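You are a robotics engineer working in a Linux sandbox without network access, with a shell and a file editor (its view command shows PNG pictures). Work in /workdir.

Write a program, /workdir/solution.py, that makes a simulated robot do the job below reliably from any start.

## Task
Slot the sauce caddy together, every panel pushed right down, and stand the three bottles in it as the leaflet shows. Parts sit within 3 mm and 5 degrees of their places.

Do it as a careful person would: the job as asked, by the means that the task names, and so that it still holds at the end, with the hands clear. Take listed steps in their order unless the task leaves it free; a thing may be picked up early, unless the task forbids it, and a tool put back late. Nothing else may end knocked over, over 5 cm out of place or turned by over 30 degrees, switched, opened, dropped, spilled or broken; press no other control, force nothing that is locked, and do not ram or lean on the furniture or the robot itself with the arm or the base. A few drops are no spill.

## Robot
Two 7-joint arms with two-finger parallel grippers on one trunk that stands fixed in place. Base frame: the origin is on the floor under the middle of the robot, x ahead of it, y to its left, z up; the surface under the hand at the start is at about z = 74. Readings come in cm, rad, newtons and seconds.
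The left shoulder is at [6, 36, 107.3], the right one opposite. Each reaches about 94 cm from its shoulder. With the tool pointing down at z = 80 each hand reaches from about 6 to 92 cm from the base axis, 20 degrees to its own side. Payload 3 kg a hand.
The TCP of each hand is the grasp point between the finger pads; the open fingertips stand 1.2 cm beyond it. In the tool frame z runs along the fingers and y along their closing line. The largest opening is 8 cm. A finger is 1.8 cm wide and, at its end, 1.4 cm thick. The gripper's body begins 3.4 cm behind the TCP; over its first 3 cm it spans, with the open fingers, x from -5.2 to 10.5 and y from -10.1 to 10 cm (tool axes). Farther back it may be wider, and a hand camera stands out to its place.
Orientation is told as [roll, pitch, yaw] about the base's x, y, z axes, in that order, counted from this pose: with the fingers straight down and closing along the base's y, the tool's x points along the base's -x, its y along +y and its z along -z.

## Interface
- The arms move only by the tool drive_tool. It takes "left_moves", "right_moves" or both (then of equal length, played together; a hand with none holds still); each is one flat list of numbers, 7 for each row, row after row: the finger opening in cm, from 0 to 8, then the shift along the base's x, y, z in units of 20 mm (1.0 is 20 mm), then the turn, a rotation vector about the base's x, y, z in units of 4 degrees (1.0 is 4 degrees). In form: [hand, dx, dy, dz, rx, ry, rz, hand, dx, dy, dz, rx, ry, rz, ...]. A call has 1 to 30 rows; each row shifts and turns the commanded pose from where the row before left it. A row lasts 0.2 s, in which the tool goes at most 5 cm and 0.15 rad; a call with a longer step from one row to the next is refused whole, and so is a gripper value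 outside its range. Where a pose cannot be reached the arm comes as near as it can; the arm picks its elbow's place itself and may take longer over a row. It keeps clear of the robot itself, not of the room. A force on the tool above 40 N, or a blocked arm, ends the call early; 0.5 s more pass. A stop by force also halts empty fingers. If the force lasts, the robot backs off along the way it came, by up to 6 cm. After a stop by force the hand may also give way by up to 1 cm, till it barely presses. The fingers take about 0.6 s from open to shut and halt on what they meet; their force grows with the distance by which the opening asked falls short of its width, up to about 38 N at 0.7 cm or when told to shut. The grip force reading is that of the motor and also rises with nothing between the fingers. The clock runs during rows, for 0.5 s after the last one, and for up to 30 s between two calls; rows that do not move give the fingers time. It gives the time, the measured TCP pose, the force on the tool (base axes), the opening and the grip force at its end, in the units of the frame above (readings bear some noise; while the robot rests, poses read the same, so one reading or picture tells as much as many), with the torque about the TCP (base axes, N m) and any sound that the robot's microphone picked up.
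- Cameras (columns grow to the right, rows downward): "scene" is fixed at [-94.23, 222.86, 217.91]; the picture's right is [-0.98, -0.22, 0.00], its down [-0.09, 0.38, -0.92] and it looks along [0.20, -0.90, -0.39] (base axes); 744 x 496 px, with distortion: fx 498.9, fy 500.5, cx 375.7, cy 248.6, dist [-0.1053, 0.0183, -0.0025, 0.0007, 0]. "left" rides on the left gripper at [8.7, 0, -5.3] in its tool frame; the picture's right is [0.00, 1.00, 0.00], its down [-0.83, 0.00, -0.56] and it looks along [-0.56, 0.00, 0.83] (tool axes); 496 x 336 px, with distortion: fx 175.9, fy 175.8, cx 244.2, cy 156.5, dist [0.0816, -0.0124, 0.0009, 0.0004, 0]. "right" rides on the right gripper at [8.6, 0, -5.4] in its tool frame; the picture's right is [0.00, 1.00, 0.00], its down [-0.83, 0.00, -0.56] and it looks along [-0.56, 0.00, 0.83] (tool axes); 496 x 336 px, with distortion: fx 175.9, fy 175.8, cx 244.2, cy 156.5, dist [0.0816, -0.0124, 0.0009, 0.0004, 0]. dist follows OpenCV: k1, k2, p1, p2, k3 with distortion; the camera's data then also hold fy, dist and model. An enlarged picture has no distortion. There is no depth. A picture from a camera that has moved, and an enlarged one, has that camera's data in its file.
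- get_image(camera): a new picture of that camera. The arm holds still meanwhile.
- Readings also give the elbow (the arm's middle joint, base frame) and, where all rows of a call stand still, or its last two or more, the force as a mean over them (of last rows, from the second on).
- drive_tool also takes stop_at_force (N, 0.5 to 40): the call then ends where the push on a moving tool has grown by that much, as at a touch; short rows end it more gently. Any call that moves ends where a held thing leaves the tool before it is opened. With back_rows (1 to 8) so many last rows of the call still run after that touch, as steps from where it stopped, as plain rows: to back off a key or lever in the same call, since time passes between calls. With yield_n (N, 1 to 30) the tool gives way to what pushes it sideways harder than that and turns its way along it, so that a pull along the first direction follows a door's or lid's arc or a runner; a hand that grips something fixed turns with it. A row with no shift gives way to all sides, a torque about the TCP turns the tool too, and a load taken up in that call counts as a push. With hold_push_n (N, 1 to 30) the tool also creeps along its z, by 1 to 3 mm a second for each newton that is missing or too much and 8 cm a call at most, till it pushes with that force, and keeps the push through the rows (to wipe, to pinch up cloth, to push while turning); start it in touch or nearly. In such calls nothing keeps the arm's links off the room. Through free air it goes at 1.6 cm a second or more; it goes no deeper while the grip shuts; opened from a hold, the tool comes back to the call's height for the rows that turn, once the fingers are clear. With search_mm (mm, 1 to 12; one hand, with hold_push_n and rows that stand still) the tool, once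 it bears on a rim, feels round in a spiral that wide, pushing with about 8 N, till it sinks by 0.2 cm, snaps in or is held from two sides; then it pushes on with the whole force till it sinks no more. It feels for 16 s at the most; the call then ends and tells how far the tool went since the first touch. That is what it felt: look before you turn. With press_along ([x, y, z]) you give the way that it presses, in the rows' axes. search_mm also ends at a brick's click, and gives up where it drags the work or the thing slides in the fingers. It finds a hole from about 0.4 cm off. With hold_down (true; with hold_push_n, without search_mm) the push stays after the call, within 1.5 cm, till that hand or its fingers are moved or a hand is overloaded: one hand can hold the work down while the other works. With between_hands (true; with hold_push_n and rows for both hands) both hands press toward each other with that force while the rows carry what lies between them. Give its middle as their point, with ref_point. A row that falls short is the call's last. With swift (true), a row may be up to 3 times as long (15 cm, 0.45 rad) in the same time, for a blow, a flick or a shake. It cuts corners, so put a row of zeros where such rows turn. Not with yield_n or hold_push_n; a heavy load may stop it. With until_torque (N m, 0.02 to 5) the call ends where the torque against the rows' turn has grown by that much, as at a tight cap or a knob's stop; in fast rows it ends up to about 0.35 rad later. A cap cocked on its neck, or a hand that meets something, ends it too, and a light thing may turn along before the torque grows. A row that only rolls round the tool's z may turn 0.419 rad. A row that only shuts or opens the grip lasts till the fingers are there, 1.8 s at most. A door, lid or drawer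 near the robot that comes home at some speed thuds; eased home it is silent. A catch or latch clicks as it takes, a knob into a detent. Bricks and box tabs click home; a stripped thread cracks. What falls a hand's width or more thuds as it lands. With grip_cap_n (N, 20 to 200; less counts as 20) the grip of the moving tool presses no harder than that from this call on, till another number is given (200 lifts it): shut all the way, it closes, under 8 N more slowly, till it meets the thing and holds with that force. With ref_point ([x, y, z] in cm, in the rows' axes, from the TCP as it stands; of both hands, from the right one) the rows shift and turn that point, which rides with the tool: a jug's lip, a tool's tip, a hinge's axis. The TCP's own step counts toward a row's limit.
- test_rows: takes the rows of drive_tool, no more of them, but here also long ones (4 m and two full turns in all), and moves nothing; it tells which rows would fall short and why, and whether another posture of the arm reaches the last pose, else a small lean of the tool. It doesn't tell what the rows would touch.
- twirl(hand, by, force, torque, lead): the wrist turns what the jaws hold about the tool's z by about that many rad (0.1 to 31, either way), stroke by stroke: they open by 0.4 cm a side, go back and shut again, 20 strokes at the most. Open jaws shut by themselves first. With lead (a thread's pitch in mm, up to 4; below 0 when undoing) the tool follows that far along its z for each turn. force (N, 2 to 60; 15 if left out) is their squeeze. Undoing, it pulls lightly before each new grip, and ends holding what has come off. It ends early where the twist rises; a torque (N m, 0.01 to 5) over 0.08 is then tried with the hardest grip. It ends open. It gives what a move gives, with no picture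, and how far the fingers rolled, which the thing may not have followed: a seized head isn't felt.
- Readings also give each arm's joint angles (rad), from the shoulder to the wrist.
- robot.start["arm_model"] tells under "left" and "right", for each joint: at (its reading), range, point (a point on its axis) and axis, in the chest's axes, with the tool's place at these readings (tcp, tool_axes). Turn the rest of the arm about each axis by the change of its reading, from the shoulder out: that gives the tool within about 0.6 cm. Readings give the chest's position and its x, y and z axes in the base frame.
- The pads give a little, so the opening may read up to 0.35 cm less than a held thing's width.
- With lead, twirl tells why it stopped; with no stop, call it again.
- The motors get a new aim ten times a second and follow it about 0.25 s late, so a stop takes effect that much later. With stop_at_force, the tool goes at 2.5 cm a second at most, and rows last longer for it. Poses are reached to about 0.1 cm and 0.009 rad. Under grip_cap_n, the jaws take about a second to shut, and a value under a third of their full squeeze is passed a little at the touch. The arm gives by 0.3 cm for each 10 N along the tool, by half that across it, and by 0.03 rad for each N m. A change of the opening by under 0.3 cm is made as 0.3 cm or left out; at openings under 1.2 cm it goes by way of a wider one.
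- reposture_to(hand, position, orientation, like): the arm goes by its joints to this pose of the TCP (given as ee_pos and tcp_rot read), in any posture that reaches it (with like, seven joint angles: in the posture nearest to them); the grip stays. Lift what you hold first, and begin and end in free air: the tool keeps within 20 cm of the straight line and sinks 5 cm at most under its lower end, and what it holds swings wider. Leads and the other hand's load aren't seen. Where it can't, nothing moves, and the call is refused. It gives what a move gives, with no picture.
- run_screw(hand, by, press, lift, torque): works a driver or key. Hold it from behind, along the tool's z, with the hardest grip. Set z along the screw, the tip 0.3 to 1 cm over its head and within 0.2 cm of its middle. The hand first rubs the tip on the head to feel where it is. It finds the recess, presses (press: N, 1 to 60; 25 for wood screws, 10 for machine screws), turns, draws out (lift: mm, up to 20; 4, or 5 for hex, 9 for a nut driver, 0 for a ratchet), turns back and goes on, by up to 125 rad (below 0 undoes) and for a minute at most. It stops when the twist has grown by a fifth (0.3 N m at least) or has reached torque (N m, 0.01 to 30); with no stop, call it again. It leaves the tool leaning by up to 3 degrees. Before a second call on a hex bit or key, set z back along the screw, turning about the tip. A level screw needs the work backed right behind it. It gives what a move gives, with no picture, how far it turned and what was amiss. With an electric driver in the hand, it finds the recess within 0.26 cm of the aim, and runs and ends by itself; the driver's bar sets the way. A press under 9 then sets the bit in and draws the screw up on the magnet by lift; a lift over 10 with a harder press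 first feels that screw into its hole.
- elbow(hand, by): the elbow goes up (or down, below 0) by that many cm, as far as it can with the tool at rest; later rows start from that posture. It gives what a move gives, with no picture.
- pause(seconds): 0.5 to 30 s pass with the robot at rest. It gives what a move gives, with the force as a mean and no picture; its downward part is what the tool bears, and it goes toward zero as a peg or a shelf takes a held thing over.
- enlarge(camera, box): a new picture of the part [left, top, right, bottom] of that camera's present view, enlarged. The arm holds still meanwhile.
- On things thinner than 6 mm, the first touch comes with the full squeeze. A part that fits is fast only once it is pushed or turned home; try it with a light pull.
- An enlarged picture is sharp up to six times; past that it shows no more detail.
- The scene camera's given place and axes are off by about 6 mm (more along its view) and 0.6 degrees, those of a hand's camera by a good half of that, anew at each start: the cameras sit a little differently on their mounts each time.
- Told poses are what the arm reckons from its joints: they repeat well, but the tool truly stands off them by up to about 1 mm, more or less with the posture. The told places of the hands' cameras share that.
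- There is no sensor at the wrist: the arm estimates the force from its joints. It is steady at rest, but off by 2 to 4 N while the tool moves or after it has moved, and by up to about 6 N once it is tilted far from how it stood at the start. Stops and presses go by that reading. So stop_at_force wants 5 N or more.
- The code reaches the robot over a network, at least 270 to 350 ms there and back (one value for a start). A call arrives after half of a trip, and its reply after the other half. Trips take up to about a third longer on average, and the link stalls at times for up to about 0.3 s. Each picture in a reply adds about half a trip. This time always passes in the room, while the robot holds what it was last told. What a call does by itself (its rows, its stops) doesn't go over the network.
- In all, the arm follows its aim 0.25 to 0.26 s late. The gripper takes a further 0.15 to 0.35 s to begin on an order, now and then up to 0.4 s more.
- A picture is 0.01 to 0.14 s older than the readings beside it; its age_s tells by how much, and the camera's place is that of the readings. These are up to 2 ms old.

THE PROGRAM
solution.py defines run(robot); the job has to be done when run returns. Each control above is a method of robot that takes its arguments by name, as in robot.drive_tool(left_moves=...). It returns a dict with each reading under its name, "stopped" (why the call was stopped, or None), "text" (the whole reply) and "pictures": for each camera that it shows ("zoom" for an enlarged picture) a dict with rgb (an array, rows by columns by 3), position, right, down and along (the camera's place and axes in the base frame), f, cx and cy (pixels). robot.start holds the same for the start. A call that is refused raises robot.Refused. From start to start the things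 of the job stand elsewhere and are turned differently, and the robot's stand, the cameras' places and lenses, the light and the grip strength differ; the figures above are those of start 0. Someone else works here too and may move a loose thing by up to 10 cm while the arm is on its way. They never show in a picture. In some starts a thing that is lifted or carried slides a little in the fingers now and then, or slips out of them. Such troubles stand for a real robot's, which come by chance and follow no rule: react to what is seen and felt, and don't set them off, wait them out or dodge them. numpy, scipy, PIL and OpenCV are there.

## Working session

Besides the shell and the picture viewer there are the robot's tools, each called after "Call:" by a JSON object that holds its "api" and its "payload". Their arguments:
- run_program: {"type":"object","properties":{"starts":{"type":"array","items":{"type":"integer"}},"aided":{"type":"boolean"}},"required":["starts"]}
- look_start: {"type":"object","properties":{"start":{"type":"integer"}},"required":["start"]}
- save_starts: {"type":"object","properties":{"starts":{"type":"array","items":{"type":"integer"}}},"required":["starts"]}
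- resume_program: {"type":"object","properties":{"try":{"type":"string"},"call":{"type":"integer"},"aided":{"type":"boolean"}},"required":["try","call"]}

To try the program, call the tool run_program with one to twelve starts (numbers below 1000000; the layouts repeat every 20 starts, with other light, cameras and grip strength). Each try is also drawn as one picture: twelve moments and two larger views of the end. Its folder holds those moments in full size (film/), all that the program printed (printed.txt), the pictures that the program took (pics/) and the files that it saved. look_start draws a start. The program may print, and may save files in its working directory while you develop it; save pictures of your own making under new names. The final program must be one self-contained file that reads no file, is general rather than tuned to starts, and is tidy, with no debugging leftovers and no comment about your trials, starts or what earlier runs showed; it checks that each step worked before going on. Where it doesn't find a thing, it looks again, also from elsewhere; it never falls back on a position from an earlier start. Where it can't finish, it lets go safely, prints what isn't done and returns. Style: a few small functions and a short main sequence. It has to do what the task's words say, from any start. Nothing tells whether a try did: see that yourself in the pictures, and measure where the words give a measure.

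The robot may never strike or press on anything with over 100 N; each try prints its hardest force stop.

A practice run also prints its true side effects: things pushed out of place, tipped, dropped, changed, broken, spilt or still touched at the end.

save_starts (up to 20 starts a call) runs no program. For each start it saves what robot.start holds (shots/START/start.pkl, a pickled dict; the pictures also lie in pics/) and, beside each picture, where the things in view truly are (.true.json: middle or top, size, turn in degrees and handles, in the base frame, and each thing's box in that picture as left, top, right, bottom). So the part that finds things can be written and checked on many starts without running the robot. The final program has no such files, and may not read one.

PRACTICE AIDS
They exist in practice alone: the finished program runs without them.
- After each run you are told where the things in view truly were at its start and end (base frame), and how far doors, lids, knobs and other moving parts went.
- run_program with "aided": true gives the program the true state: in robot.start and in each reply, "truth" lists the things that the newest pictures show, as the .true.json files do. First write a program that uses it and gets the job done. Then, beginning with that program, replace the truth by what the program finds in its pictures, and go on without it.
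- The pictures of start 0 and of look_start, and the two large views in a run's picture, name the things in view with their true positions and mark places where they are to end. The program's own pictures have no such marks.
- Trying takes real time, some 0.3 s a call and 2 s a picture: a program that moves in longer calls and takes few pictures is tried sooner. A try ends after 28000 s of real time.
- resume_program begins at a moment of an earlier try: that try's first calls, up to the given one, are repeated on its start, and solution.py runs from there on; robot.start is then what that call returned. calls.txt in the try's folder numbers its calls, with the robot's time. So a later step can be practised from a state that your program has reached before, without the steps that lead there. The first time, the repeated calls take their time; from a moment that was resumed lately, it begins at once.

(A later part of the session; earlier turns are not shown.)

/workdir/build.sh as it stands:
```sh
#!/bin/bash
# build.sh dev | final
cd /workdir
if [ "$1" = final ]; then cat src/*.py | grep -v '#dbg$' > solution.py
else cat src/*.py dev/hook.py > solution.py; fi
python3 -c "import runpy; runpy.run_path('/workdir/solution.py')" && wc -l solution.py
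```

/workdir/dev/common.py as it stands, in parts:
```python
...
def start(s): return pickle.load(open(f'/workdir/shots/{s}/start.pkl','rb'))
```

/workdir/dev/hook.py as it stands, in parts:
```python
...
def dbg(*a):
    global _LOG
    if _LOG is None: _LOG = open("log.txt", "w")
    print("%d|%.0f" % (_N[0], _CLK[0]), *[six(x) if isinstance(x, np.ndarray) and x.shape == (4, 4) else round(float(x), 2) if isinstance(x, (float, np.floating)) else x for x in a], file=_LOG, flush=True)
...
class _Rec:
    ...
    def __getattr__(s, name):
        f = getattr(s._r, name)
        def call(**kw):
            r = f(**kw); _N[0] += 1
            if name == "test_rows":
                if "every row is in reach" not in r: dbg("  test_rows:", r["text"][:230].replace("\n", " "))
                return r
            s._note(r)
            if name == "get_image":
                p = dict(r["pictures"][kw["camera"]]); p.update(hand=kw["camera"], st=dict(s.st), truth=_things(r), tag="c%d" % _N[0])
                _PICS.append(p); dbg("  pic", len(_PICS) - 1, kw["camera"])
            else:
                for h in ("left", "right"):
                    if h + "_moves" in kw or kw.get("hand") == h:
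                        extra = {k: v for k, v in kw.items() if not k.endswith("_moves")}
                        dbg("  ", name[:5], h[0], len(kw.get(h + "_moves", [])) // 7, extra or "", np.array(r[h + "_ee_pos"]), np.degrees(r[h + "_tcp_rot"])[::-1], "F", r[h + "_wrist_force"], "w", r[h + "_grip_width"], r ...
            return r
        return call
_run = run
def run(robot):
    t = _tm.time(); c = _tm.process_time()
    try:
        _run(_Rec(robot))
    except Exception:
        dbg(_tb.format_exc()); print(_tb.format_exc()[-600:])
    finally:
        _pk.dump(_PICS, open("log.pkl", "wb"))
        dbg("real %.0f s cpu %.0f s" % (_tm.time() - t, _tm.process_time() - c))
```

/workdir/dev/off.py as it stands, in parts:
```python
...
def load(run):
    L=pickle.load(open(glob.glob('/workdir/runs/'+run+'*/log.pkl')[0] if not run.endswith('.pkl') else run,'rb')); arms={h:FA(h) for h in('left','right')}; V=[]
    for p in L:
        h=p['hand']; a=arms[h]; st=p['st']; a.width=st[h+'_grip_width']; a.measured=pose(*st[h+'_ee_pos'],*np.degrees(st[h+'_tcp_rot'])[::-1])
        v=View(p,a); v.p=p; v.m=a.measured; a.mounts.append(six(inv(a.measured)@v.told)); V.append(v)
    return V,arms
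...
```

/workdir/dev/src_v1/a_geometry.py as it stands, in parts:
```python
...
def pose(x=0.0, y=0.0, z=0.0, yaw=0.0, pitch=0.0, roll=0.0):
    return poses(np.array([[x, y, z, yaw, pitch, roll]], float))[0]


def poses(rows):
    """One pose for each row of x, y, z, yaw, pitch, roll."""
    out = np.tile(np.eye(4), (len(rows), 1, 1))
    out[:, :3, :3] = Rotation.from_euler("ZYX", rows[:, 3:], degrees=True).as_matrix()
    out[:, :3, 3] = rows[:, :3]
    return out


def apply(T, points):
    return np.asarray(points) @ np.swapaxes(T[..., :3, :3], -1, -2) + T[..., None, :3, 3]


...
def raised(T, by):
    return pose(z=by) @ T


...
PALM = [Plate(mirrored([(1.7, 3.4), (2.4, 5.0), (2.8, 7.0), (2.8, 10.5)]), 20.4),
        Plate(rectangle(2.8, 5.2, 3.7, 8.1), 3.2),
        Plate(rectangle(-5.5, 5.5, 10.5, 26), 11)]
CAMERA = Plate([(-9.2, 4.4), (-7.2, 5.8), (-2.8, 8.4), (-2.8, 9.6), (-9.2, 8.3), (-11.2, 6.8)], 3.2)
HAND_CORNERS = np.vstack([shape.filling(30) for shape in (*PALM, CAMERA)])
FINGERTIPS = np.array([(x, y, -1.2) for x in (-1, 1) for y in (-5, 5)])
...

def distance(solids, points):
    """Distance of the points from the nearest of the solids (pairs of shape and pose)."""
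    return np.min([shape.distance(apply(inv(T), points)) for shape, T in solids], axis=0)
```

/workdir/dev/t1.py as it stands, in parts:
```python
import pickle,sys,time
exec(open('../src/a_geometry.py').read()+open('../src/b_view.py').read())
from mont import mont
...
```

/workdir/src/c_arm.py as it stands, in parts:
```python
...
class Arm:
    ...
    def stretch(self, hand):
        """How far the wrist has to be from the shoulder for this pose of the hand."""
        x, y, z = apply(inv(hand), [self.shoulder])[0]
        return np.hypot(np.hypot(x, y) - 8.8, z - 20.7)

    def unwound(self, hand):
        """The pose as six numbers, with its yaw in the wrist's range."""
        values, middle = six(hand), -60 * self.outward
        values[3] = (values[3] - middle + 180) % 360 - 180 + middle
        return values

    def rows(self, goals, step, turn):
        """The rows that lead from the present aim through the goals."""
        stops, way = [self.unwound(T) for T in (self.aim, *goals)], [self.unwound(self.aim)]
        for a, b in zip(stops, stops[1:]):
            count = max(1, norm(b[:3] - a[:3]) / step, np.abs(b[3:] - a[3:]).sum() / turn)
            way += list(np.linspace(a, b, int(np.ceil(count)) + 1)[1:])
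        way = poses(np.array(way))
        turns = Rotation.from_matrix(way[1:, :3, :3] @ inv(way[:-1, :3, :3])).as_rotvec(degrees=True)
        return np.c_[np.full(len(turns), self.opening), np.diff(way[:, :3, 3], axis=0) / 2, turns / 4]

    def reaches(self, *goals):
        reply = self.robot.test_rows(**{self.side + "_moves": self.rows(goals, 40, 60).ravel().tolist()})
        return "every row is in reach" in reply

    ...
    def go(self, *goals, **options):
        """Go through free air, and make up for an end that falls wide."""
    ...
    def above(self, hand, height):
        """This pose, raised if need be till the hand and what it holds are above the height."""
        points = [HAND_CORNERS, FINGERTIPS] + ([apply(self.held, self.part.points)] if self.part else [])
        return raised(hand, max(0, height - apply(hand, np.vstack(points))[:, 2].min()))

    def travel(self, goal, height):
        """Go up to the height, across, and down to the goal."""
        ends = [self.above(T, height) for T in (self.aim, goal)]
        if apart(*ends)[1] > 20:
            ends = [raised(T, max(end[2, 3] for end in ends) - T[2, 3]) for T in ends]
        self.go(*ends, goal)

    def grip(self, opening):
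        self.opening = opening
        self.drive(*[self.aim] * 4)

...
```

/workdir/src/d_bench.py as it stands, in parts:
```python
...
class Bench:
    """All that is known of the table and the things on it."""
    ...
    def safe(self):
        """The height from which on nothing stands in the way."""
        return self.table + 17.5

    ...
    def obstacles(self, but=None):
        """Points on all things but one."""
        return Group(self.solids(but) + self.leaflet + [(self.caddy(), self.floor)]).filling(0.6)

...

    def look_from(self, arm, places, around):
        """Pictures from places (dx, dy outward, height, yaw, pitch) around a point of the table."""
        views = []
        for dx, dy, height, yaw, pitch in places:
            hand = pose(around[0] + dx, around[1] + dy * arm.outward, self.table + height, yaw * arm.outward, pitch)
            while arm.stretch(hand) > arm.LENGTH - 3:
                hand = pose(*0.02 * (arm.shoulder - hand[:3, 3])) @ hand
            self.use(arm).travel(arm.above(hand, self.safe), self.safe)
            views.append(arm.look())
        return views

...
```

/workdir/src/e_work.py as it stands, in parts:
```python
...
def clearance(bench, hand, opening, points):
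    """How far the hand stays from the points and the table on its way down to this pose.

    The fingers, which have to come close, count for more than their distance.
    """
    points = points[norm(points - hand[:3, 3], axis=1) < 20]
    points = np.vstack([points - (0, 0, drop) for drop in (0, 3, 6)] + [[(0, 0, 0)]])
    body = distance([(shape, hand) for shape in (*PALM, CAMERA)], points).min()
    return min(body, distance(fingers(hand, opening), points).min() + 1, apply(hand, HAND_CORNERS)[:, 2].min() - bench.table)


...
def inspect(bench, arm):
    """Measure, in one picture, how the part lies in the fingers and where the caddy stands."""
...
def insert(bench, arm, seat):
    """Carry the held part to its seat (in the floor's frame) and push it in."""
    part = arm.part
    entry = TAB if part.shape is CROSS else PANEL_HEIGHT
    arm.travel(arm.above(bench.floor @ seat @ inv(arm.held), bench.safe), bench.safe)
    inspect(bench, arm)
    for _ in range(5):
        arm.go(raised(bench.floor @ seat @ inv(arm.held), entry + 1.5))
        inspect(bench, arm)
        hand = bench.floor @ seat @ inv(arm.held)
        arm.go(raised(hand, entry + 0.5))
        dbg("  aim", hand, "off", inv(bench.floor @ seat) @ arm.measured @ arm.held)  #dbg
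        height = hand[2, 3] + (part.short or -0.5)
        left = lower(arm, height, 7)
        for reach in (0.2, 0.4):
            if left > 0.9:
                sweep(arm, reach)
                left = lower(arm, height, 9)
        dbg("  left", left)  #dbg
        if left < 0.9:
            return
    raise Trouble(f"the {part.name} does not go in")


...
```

```bash
cd /workdir; for s in 6 1 2 8 4; do echo "## $s"; grep -B4 -A1 -E "STOP.*(left the tool|40)" runs/017_start$s/log.txt | grep -v "pic " | cut -c1-260 | tail -8; done; grep -i -E "thud|sound|heard" runs/017_start8/calls.txt | head -5; head -c 600 runs/017_start8/calls.txt
```

```text
## 6
72|171    drive l 5 {'stop_at_force': 8} [55.84 19.57 80.15] [-6.42  0.   -0.11] F [-1.7, 1.5, 0.8] w 2.6 0.1  
73|173    drive l 4  [55.85 19.56 80.18] [-6.42  0.   -0.11] F [-1.5, 1.5, 0.6] w 0.61 22.3  
74|173   held [ 0.04  0.02 -4.2   0.04  0.04  0.01] 0.82 true [-0.1   0.03  0.  ] t0
75|175    drive l 2  [55.86 19.57 83.22] [-6.42  0.   -0.11] F [-0.9, 0.6, -0.4] w 0.0 17.1 STOP stopped in row 2 (left hand): the held thing left the tool; the commanded pose is now the  
75|175 TROUBLE the left hand was stopped on its way
## 1
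50|136   held [-0.12  0.06 -4.24  0.02 -0.01 -0.  ] 0.78 true [ 0.06 -0.06 -0.04] t0
51|138    drive l 2  [45.9  17.35 83.21] [-4.01  0.    0.11] F [-0.1, 0.7, -0.3] w 0.61 0.1  
51|138   seat 0.61 [ 3.4  0.   0.7 90.  -0.   0. ]
52|138    drive l 15  [45.87 17.39 84.05] [-3.9   0.    0.11] F [0.4, 1.1, -0.1] w 0.0 14.4 STOP stopped in row 1 (left hand): the held thing left the tool; the commanded pose is now the  
52|138 TROUBLE the left hand was stopped on its way
## 2
76|181    drive l 17  [56.23  9.14 96.55] [-92.02  -0.11   0.11] F [-0.2, -0.2, -2.6] w 0.61 30.2  
77|181   held [ 0.01  0.1  -4.18  0.17 -0.06 -0.03] 0.78 true [ 0.01 -0.01  0.19] t0
77|181   floor [59.86  9.05 74.48 -1.97 -0.    0.  ] 0.74
78|184    drive l 5  [56.28  9.18 83.83] [-91.9    0.    -0.11] F [-0.2, -1.8, 0.4] w 0.0 23.9 STOP stopped in row 5 (left hand): the held thing left the tool; the commanded pose is now the  
78|184 TROUBLE the left hand was stopped on its way
## 8
50|130   held [-0.12  0.01 -4.21 -0.21  0.12 -0.01] 0.73 true [0.09 0.07 0.08] t0
51|132    drive l 2  [48.09 31.89 83.22] [1.09 0.17 0.  ] F [0.1, 0.6, -2.2] w 0.59 34.2  
51|132   seat 0.47 [ 3.4  0.   0.7 90.  -0.   0. ]
52|136    drive l 15  [58.39 -0.59 96.75] [ 8.59 -0.17  0.  ] F [-0.4, 3.6, 0.1] w 0.0 26.7 STOP stopped in row 15 (left hand): the held thing left the tool; the commanded pose is now the [('heard', 'thud')]
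52|136 TROUBLE the left hand was stopped on its way
## 4
212|421    drive r 4  [ 48.11 -14.42  81.22] [ 90.47 -14.5   -0.11] F [1.2, -0.2, 1.5] w 1.8 0.0  
213|423    drive r 3  [ 48.06 -15.43  85.05] [ 90.41 -14.5   -0.11] F [0.6, 1.4, 0.8] w 1.8 0.0  
214|425    drive r 4  [ 48.07 -15.45  85.09] [ 90.47 -14.5    0.  ] F [0.6, 1.3, 1.1] w 0.0 20.5  
215|427    drive r 8  [ 48.22 -16.33  84.12] [90.13  0.11  0.  ] F [0.6, -1.1, 0.9] w 0.0 20.5  
216|430    drive r 9 {'stop_at_force': 15} [ 48.16 -16.32  82.24] [90.18  0.   -0.11] F [0.5, -0.1, 0.7] w 0.3 2.3 STOP stopped in row 7 (right hand): the force on the tool passed its limit at 40 N (the reading 
217|430    drive r 1  [ 48.13 -16.41  84.08] [90.18  0.11 -0.11] F [0.5, 1.3, -1.4] w 0.0 0.1  
1 2.5 s drive_tool
2 4.4 s drive_tool
3 4.7 s get_image
4 7.0 s drive_tool
5 7.3 s get_image
6 13.2 s drive_tool
7 13.5 s get_image
8 17.2 s drive_tool
9 17.5 s get_image
10 20.4 s drive_tool
11 20.7 s get_image
12 24.4 s drive_tool
13 24.7 s get_image
14 27.2 s drive_tool
15 27.4 s get_image
16 36.7 s drive_tool
17 37.0 s get_image
18 39.3 s drive_tool
19 39.6 s get_image
20 41.7 s drive_tool
21 42.0 s get_image
22 58.6 s drive_tool
23 62.0 s drive_tool
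24 62.3 s get_image
25 64.8 s drive_tool
26 65.1 s get_image
27 71.2 s drive_tool
28 71.5 s get_image
29 75.2 s drive_tool
30 75.4 s get_imag
```

View /workdir/runs/017_start2/film.png

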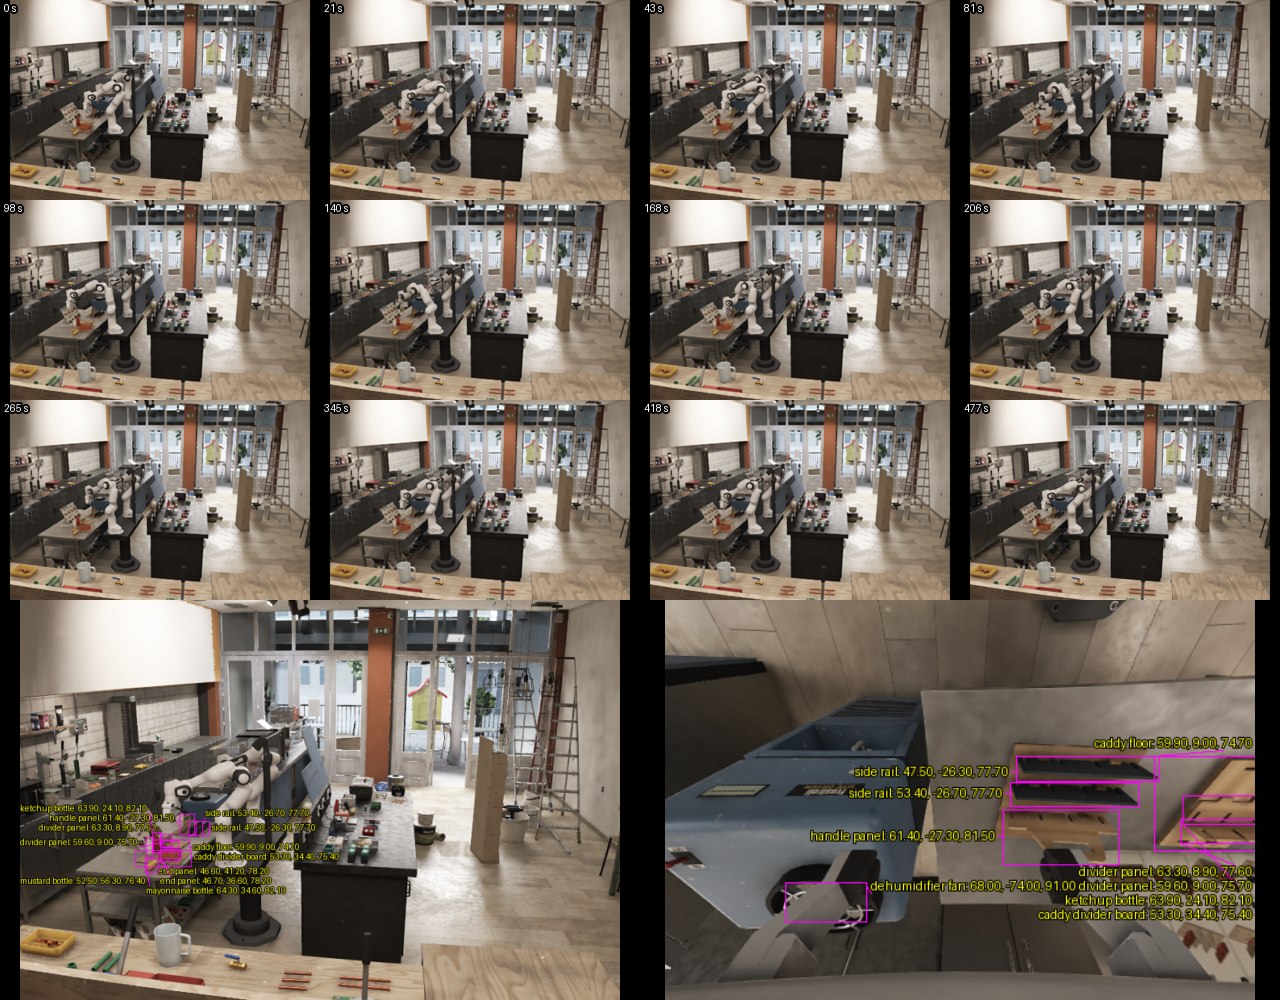

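```bash
cd /workdir; cat dev/off.py dev/mont.py; cat > /tmp/mv.py <<'E'
import pickle,glob,numpy as np,sys
for f in sorted(glob.glob('/workdir/runs/01[467]*/log.pkl')):
    P=pickle.load(open(f,'rb')); last={}; out=[]
    for i,p in enumerate(P):
        for t in p['truth']:
            if t['name'] in ('divider panel','end panel','side rail'): continue
            c=np.array(t['centre']); n=t['name']
            if n in last and np.linalg.norm(c-last[n])>0.8 and (i<24 or 'board' in n or 'floor' in n or 'leaf' in n): out.append((i,n,np.round(c-last[n],1).tolist()))
            last[n]=c
    print(f.split('/')[-2],out)
P=pickle.load(open('/workdir/runs/017_start2/log.pkl','rb'))
for t in P[-1]['truth']:
    if 'divider' in t['name']: print(t)
E
python3 /tmp/mv.py; python3 dev/digest.py 017_start4 017_start1 | cut -c1-220
```

```text
import pickle,sys,time,glob
_src=''.join(open('/workdir/src/'+f).read() for f in ('a_geometry.py','b1_view.py','b2_search.py'))
exec(_src)
sys.path.insert(0,'/workdir/dev')
from mont import mont
np.set_printoptions(precision=2,suppress=True,linewidth=200)
class FA:
    def __init__(s,h): s.side=h; s.camera_error=np.eye(4); s.mounts=[]; s.wood=np.array([.21,-.29])
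    @property
    def mount(s): return pose(*np.median(s.mounts,axis=0))
def load(run):
    L=pickle.load(open(glob.glob('/workdir/runs/'+run+'*/log.pkl')[0] if not run.endswith('.pkl') else run,'rb')); arms={h:FA(h) for h in('left','right')}; V=[]
    for p in L:
        h=p['hand']; a=arms[h]; st=p['st']; a.width=st[h+'_grip_width']; a.measured=pose(*st[h+'_ee_pos'],*np.degrees(st[h+'_tcp_rot'])[::-1])
        v=View(p,a); v.p=p; v.m=a.measured; a.mounts.append(six(inv(a.measured)@v.told)); V.append(v)
    return V,arms
def draw(v,shape,T,solids=(),z=2,im=None):
    if im is None: im=cv2.resize(v.p['rgb'],None,fx=z,fy=z,interpolation=cv2.INTER_CUBIC)
    o=Outline(v,shape,T,list(solids),4)
    if len(o.points)==0: return im
    off,w=o.offsets()
    for p,a,b in zip(o.pixels,off,w):
        cv2.circle(im,tuple(np.rint((p+.5)*z-.5).astype(int)),1,(0,255,0) if b>.4 and abs(a)<1.2 else (255,0,255),-1)
    return im
def true_parts(V):
    D={}
    for v in V:
        for t in v.p['truth']: D[(t['name'],tuple(np.round(t['centre'],0)))]=t
    return list(D.values())
def true_pose(t):
    n=t['name']; c=t['centre']; y=t['yaw']
    if n=='caddy floor': return FLOOR,pose(*c,y)
    if n in('divider panel','end panel'): return CROSS,pose(c[0],c[1],c[2]-2.25,y+90)
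    if n=='side rail': return RAIL,pose(c[0],c[1],c[2]-2.8,y)
    if n=='handle panel': return HANDLE,pose(c[0],c[1],c[2]-6.6,y)
    if 'bottle' in n and t['tilt']<10: return BOTTLE,pose(c[0],c[1],c[2]-7.25)
    return None,None
import sys,pickle,cv2,numpy as np
def mont(ims,cols,scale=1.0,out='/tmp/a.png',labels=None):
    ims=[cv2.resize(i,None,fx=scale,fy=scale,interpolation=cv2.INTER_CUBIC if scale>1 else cv2.INTER_AREA) for i in ims]
    H=max(i.shape[0] for i in ims);W=max(i.shape[1] for i in ims)
    rows=(len(ims)+cols-1)//cols
    M=np.zeros((rows*H,cols*W,3),np.uint8)
    for k,i in enumerate(ims):
        r,c=divmod(k,cols); M[r*H:r*H+i.shape[0],c*W:c*W+i.shape[1]]=i
        if labels: cv2.putText(M,str(labels[k]),(c*W+3,r*H+14),cv2.FONT_HERSHEY_SIMPLEX,.45,(0,255,0),1)
    cv2.imwrite(out,M[:,:,::-1])
if __name__=='__main__':
    L=pickle.load(open(sys.argv[1],'rb'))
    idx=eval(sys.argv[2]) if len(sys.argv)>2 and sys.argv[2]!='-' else range(len(L))
    cols=int(sys.argv[3]) if len(sys.argv)>3 else 3
    sc=float(sys.argv[4]) if len(sys.argv)>4 else 1
    mont([L[i]['rgb'] for i in idx],cols,sc,labels=['%d %s'%(i,L[i].get('tag','')) for i in idx])
014_start3 []
016_start0 []
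016_start18 []
016_start5 []
016_start6 []
017_start1 []
017_start10 []
017_start2 []
017_start4 []
017_start6 []
017_start7 []
017_start8 []
017_start9 []
{'name': 'divider panel', 'centre': [63.3, 8.9, 77.6], 'size': [0.6, 15.0, 6.7], 'yaw': 178.0, 'tilt': 0, 'foot_top_z': [74.3, 81.0]}
{'name': 'divider panel', 'centre': [59.6, 9.0, 75.7], 'size': [0.6, 15.0, 6.7], 'yaw': -32.0, 'tilt': 90, 'foot_top_z': [75.4, 76.0]}
{'name': 'caddy divider board', 'centre': [53.3, 34.4, 75.4], 'size': [24.0, 32.0, 2.9], 'yaw': -89.0, 'tilt': 0, 'foot_top_z': [74.0, 76.9]}
##### 017_start4
 <handle 0.58> <divider 0.60>
42|96 divi l c0.71 x0 l0 h(-0.08 -4.25 -0.14|0.75) seat 0.46 [3.4 0 0.7 90 0 0.] h(-0.06 -4.27 -0.19|0.8) h(-0.07 -4.26 -0.19|0.76) L1.34 h(-0.11 -4.24 0.38|0.74) L0.56 proud [0.09 0.11]
74|177 divi l c0.62 x0 l0 h(0.18 -4.27 -0.34|0.76) seat 0.4 [-3.4 0 0.7 90 0 0.] h(-0.03 -4.2 0.33|0.86) h(-0.03 -4.2 0.3|0.77) L0.54 proud [0.11 0.08]
98|216 end  l c0.87 x0 l0 h(0.25 -4.27 -1.67|0.74) seat 0.75 [10.2 0 0.7 90 0 0.] h(0.02 -4.28 -0.02|0.85) h(0.03 -4.29 -0.07|0.83) L0.52 proud [0.09 0.08]
122|256 end  l c0.42 x0 l0 h(0.24 -4.25 -1.73|0.76) seat 0.35 [-10.2 0 0.7 90 0 0.] h(0 -4.26 -0.09|0.86) h(0 -4.27 -0.06|0.85) L0.54 proud [0.08 0.08]
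148|302 hand r c0.98 x-2.6 l0 h(2.71 -12.06 0.01|0.77) seat 0.13 [0 0 0.7 180 0 0.] h(2.66 -12.09 0.28|0.77) h(2.6 -12.16 0.84|0.85) L0.52 proud [0.09]
171|346 side r c4.19 x-8.3 l-15. h(6.75 -6.64 14.91|0.86) seat 2.24 [0 6.2 0.7 180 0 0.] h(6.74 -6.77 15.57|0.86) h(6.78 -6.7 14.94|0.92) L-0.03 proud [0.05 0.06]
196|393 side r c4.12 x-8.3 l-15. h(6.8 -6.7 14.94|0.93) seat 2.1 [0 -6.2 0.7 180 0 0.] h(6.85 -6.61 14.31|0.78) h(6.82 -6.69 14.77|0.78) L-0.03 proud [0.14 0.14]
220|437 ketc l c0.4 x0 l0 h(0.73 -11.97 -2.42|0.65) seat 0.41 [-6.8 -3.1 0.7 90 0 0.] h(0.66 -11.98 -2.12|0.66) h(0.55 -11.93 -2.|0.66) L0.57
238|475 must l c5.6 x0 l-15. h(-3.01 -11.5 16.02|0.66) seat 5.32 [0 -3.1 0.7 90 0 0.] h(-2.98 -11.53 14.44|0.61) h(-3.07 -11.48 14.7|0.74) L0.76
255|506 mayo l c2.37 x0 l-15. h(-3.23 -11.38 14.88|0.5) seat 1.67 [6.8 -3.1 0.7 0 0 0.] h(-3.26 -11.36 14.47|0.56) h(-3.3 -11.39 16.49|0.65) L0.76 real 690 s cpu 85 s
##### 017_start1

42|101 divi l c0.89 x0 l0 h(-0.12 -4.24 -0.01|0.78) seat 0.61 [3.4 0 0.7 90 0 0.] !!drive l 15 [45.87 17.39 84.05] [-3.9 0 0.11] F [0.4, 1.1, -0.1] w 0.0 14.4 STOP stopped in row 1 (left hand): the held thing left the to
89|224 divi l c0.67 x0 l0 h(-0.04 -4.28 0.05|0.73) seat 0.38 [-3.4 0 0.7 90 0 0.] h(-0.03 -4.28 0.05|0.8) h(-0.03 -4.28 0.01|0.78) L0.54 proud [0.13 0.11]
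115|271 end  l c1.64 x0 l0 h(-0.01 -4.24 -0.13|0.77) seat 1.46 [10.2 0 0.7 90 0 0.] h(-0.01 -4.24 -0.09|0.81) h(-0.01 -4.25 -0.13|0.83) L0.52 proud [0.09 0.06]
143|322 end  l c1.26 x-4.4 l0 h(4.44 -4.26 -0.04|0.88) seat 0.35 [-10.2 0 0.7 90 0 0.] h(4.48 -4.28 -0.03|0.92) h(4.5 -4.27 -0.54|0.88) L0.46 proud [0.08 0.06]
169|376 hand r c1.15 x-2.6 l0 h(2.77 -11.83 -1.58|0.85) seat 0.15 [0 0 0.7 180 0 0.] h(2.61 -11.82 -1.11|0.83) h(2.63 -11.92 -0.69|0.82) L0.7 proud [0.04]
191|420 side r c4.42 x-8.3 l-15. h(6.78 -6.64 14.92|0.91) seat 2.26 [0 6.2 0.7 180 0 0.] h(6.73 -6.91 16.01|0.86) h(6.75 -6.63 15.11|0.82) L-0.02 proud [0.04 0.03]
215|466 side r c4.33 x-8.3 l-15. h(6.92 -6.62 14.94|0.93) seat 1.7 [0 -6.2 0.7 180 0 0.] h(6.73 -6.53 14.94|0.87) h(6.88 -6.79 15.78|0.91) L-0.07 proud [0.07 0.07]
240|515 ketc l c0.38 x0 l0 h(-0.03 -11.77 -0.55|0.72) seat 0.37 [-6.8 -3.1 0.7 90 0 0.] h(0.11 -11.84 -0.62|0.72) h(-0.05 -11.77 -0.46|0.74) L0.85
259|555 must l c5.56 x0 l-15. h(-2.64 -11.63 13.55|0.73) seat 5.13 [0 -3.1 0.7 90 0 0.] h(-3.08 -11.43 14.55|0.65) h(-3.13 -11.41 14.72|0.7) L0.77
276|587 mayo l c2.4 x0 l-15. h(-2.91 -11.47 14.08|0.73) seat 1.93 [6.8 -3.1 0.7 0 0 0.] h(-2.95 -11.47 14.29|0.7) h(-2.94 -11.47 14.21|0.68) L0.76 real 768 s cpu 113 s
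##### 017_start10
 <handle 0.59>
42|96 divi l c0.46 x0 l0 h(-0.23 -4.28 0.1|0.8) seat 0.28 [3.4 0 0.7 90 0 0.] h(-0.22 -4.29 0.01|0.88) h(-0.21 -4.29 -0.07|0.9) L0.54 proud [0.05 0.04]
69|164 divi l c1.13 x-4.4 l0 h(4.4 -4.14 -0.06|0.86) seat 0.26 [-3.4 0 0.7 90 0 0.] h(4.39 -4.13 -0.07|0.8) h(4.41 -4.14 -0.1|0.92) L0.55 proud [0.06 0.04]
93|204 end  l c0.8 x-2. l0 h(1.99 -4.22 0.12|0.85) seat 0.35 [10.2 0 0.7 90 0 0.] h(2.01 -4.21 -0.26|0.81) h(1.99 -4.21 0.15|0.77) L0.54 proud [0.04 0.03]
120|251 end  l c5.87 x-4.4 l-12. h(3.42 -5.11 12.08|0.93) seat 4.84 [-10.2 0 0.7 90 0 0.] h(3.42 -5.12 12.15|0.93) h(3.42 -5.12 12.13|0.92) L0.52 proud [0 0.]
145|296 hand r c1.08 x-2.6 l0 h(2.35 -12.16 1.26|0.85) seat 0.27 [0 0 0.7 180 0 0.] h(2.37 -12.17 1.14|0.79) h(2.46 -12.05 0.35|0.81) L0.61 proud [0.06]
167|339 side r c4.05 x-8.3 l-15. h(6.84 -6.77 15.06|0.89) seat 1.62 [0 6.2 0.7 180 0 0.] h(6.83 -6.77 15.14|0.87) h(6.83 -6.77 15.22|0.91) L-0.01 proud [0.11]
188|377 side r c3.97 x-8.3 l-15. h(6.8 -6.62 15.2|0.86) seat 1.9 [0 -6.2 0.7 180 0 0.] h(6.66 -6.75 14.97|0.88) h(6.94 -6.79 14.85|0.89) L-0.03 proud [-0.04 0.]
213|422 ketc l c0.22 x0 l0 h(0.83 -12.07 -2.33|0.76) seat 0.22 [-6.8 -3.1 0.7 90 0 0.] h(-0.01 -11.72 -0.84|0.67) h(-0.02 -11.74 -0.63|0.65) L0.77
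232|460 must l c5.4 x0 l-15. h(-2.99 -11.63 14.96|0.74) seat 4.63 [0 -3.1 0.7 90 0 0.] h(-2.97 -11.51 13.98|0.69) h(-3.04 -11.48 14.26|0.7) L0.74
250|492 mayo l c2.44 x0 l-15. h(-2.86 -11.62 14.96|0.67) seat 3.26 [6.8 -3.1 0.7 0 0 0.] h(-2.91 -11.71 15.83|0.66) h(-2.58 -11.56 12.98|0.66) L0.77 real 664 s cpu 84 s
```

```bash
cd /workdir; grep -E " pic |=====" runs/017_start9/log.txt | awk '{printf "%s ", ($2=="pic")? $3 : "\n"$3}'; echo; python3 dev/mont.py runs/017_start9/log.pkl "[9,18,35,45,50,55]" 2 1.3; python3 - <<'E'
import pickle
P=pickle.load(open('/workdir/runs/017_start9/log.pkl','rb'))
for t in P[9]['truth']+P[18]['truth']:
    if 'board' in t['name']: print(t)
E
```

```text
0 1 2 3 4 5 6 7 8 9 10 11 12 13 14 15 16 17 18 19 
divider 20 21 22 23 24 
divider 25 26 27 28 29 
end 30 31 32 33 34 
end 35 36 37 38 39 
handle 40 41 42 43 44 
side 45 46 47 48 49 
side 50 51 52 53 54 
ketchup 55 56 57 58 59 
mustard 60 61 62 63 64 
mayonnaise 65 66 67 68 69 
{'name': 'caddy rail board', 'centre': [58.6, -20.6, 75.2], 'size': [25.0, 26.0, 2.5], 'yaw': -91.0, 'tilt': 0, 'foot_top_z': [74.0, 76.5]}
{'name': 'caddy divider board', 'centre': [55.7, 32.9, 75.4], 'size': [24.0, 32.0, 2.9], 'yaw': -91.0, 'tilt': 0, 'foot_top_z': [74.0, 76.9]}
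{'name': 'caddy divider board', 'centre': [55.7, 32.9, 75.4], 'size': [24.0, 32.0, 2.9], 'yaw': -91.0, 'tilt': 0, 'foot_top_z': [74.0, 76.9]}
```

View /tmp/a.png

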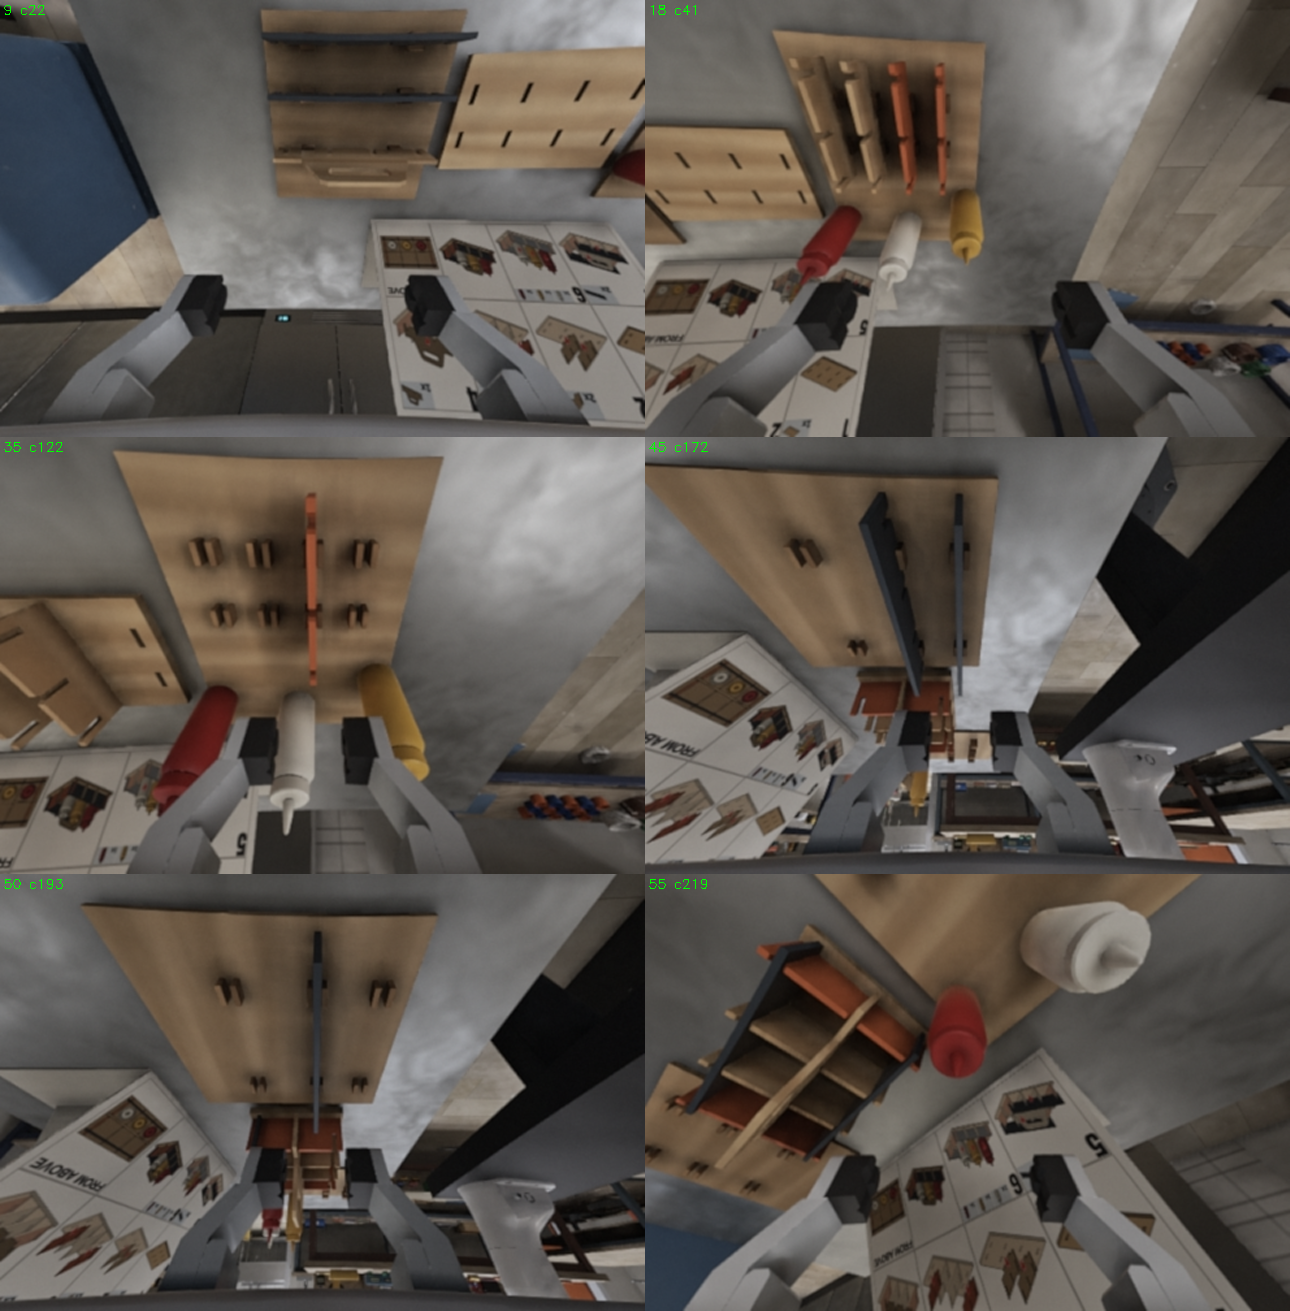

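```bash
cd /workdir; python3 - <<'E'
s=open('src/c_arm.py').read()
old=s[s.index('    def rows(self'):s.index('    def reaches(')]
new='''    def way(self, goals, step, turn):
        """Poses that lead through the goals in steps and turns of at most that size."""
        stops = [self.unwound(T) for T in goals]
        way = stops[:1]
        for a, b in zip(stops, stops[1:]):
            count = max(1, norm(b[:3] - a[:3]) / step, np.abs(b[3:] - a[3:]).sum() / turn)
            way += list(np.linspace(a, b, int(np.ceil(count)) + 1)[1:])
        return poses(np.array(way))

    def rows(self, goals, step, turn):
        """The rows that lead from the present aim through the goals."""
        way = self.way((self.aim, *goals), step, turn)
        turns = Rotation.from_matrix(way[1:, :3, :3] @ inv(way[:-1, :3, :3])).as_rotvec(degrees=True)
        return np.c_[np.full(len(turns), self.opening), np.diff(way[:, :3, 3], axis=0) / 2, turns / 4]

'''
s=s.replace(old,new)
old=s[s.index('    def travel(self'):s.index('    def grip(')]
new='''    def crossing(self, goal, height):
        """The two ends of a way from here to the goal that keeps above the height."""
        ends = [self.above(T, height) for T in (self.aim, goal)]
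        sag = max(self.above(T, height)[2, 3] - T[2, 3] for T in self.way(ends, 10, 10))
        return [raised(T, sag) for T in ends]

    def travel(self, goal, height):
        """Go up to the height, across, and down to the goal."""
        self.go(*self.crossing(goal, height), goal)

'''
s=s.replace(old,new)
open('src/c_arm.py','w').write(s)

s=open('src/a_geometry.py').read()
s=s.replace('''def distance(solids, points):''','''def body(hand):
    """The body and the camera of a hand at this pose, as pairs of shape and pose."""
    return [(shape, hand) for shape in (*PALM, CAMERA)]


def distance(solids, points):''')
open('src/a_geometry.py','w').write(s)

s=open('src/d_bench.py').read()
s=s.replace('''            while arm.stretch(hand) > arm.LENGTH - 3:
''','''            while arm.stretch(hand) > arm.LENGTH - 3 or self.near_leaflet(hand):
''')
s=s.replace('''    def look_from(self''','''    def carry(self, arm, goal):
        """Take the held part to above the goal, as low over the things on the way as is safe."""
        points = self.obstacles()
        for height in np.linspace(self.table + 4.6, self.safe, 9):
            ends = arm.crossing(goal, height)
            room = [distance(body(T) + [(arm.part.shape, T @ arm.held)], points[points[:, 2] > height - 2]).min()
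                    for T in arm.way(ends, 2, 8)]
            if min(room) > min(1.9, room[0], room[-1]) - 0.01 and min(room) > 0.8:
                break
        dbg("  carry", height - self.table, min(room))  #dbg
        arm.go(*ends)

    def near_leaflet(self, hand):
        return bool(self.leaflet) and distance(self.leaflet, apply(hand, np.r_[HAND_CORNERS, FINGERTIPS])).min() < 4

    def look_from(self''')
open('src/d_bench.py','w').write(s)

s=open('src/e_work.py').read()
s=s.replace('''    body = distance([(shape, hand) for shape in (*PALM, CAMERA)], points).min()
    return min(body, distance(''','''    return min(distance(body(hand), points).min(), distance(''')
s=s.replace('''    arm.travel(arm.above(bench.floor @ seat @ inv(arm.held), bench.safe), bench.safe)
    inspect(bench, arm)
''','''    bench.carry(arm, raised(bench.floor @ seat @ inv(arm.held), entry + 3))
    inspect(bench, arm)
''')
open('src/e_work.py','w').write(s)

s=open('dev/hook.py').read()
s=s.replace('''        def call(**kw):
            r = f(**kw); _N[0] += 1''','''        def call(**kw):
            r = _slip(s, name, f, kw) if _DROP else None
            r = r or f(**kw); _N[0] += 1''')
s=s.replace('''_run = run
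''','''_DROP = {}; _B = []
def _slip(rec, name, f, kw):
    """practice only: let the held thing go after it was carried a chosen distance"""
    if name != "drive_tool" or not _B: return
    for h, arm in _B[0].arms.items():
        if h + "_moves" in kw and arm.part and _B[0].parts.index(arm.part) == _DROP["part"] and "stop_at_force" not in kw:
            rows = np.array(kw[h + "_moves"]).reshape(-1, 7)
            if rows[0, 0] > 0: return
            gone = np.cumsum(norm(rows[:, 1:4], axis=1) * 2)
            if gone[-1] < _DROP["at"]: _DROP["at"] -= gone[-1]; return
            k = int(np.argmax(gone >= _DROP["at"])); rows = rows[:k + 2].copy(); rows[max(0, k - 1):, 0] = arm.part.width + 0.5
            f(**{h + "_moves": rows.ravel().tolist()}); r = f(**{h + "_moves": [0.0] * 21})
            r["stopped"] = "induced slip"; _DROP.clear(); dbg("INDUCED", np.array(r[h + "_ee_pos"])); return r
_init = Bench.__init__
def _init2(s, robot): _init(s, robot); _B.append(s)
Bench.__init__ = _init2
def state():
    b = _B[0]
    return dict(floor=b.floor, table=b.table, leaflet=[T for _, T in b.leaflet], parts=[dict(name=p.name, pose=p.pose, placed=p.placed, seat=p.seat) for p in b.parts],
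                arms={h: dict(camera_error=a.camera_error, wood=a.wood, mount=a.mount, origin=a.origin, aim=a.aim) for h, a in b.arms.items()})
def _seed(robot): return np.random.default_rng(int(robot.start["pictures"]["left"]["rgb"].astype(np.int64).sum()))
_run = run
_SETUP = []
''')
s=s.replace('''        _run(_Rec(robot))''','''        for f in _SETUP: f(robot)
        _run(_Rec(robot))''')
s=s.replace('''tag="c%d" % _N[0])''','''tag="c%d" % _N[0], state=state() if _B and all(a.mounts for a in _B[0].arms.values()) else None)''')
open('dev/hook.py','w').write(s)
open('dev/x_data.py','w').write('''
def _setup(robot):
    rng = _seed(robot); _DROP.update(part=int(rng.choice([0, 1, 1, 1, 2, 2, 3])), share=rng.uniform(0.05, 1), at=1e9)
_SETUP.append(_setup)
_carry = Bench.carry
def _carry2(self, arm, goal):
    if _DROP and self.parts.index(arm.part) == _DROP["part"]:
        _DROP["at"] = _DROP["share"] * (norm(goal[:3, 3] - arm.aim[:3, 3]) + 4); dbg("drop", _DROP)
    _carry(self, arm, goal)
Bench.carry = _carry2
def recover(bench, part):
    arm = bench.arms[part.side]; arm.part = None; at = arm.measured[:2, 3]; arm.opening = 8
    dbg("DATA from", len(_PICS), at)
    bench.look_from(arm, [(-10,-12,22,15,-10), (-12,0,22,0,-10), (-10,12,22,-15,-10), (0,6,22,-90,0), (4,12,24,-45,15), (4,0,26,0,20), (4,-12,24,30,15), (0,-4,22,70,0)], at)
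    raise SystemExit
_run2 = _run
def _run(robot):
    try: _run2(robot)
    except SystemExit: pass
''')
open('build.sh','w').write('''#!/bin/bash
# build.sh dev [extra] | final
cd /workdir
if [ "$1" = final ]; then cat src/*.py | grep -v '#dbg$' > solution.py
else cat src/*.py dev/hook.py $2 > solution.py; fi
python3 -c "import runpy; runpy.run_path('/workdir/solution.py')" && wc -l solution.py
''')
E
./build.sh dev dev/x_data.py
```

```text
1065 solution.py
```

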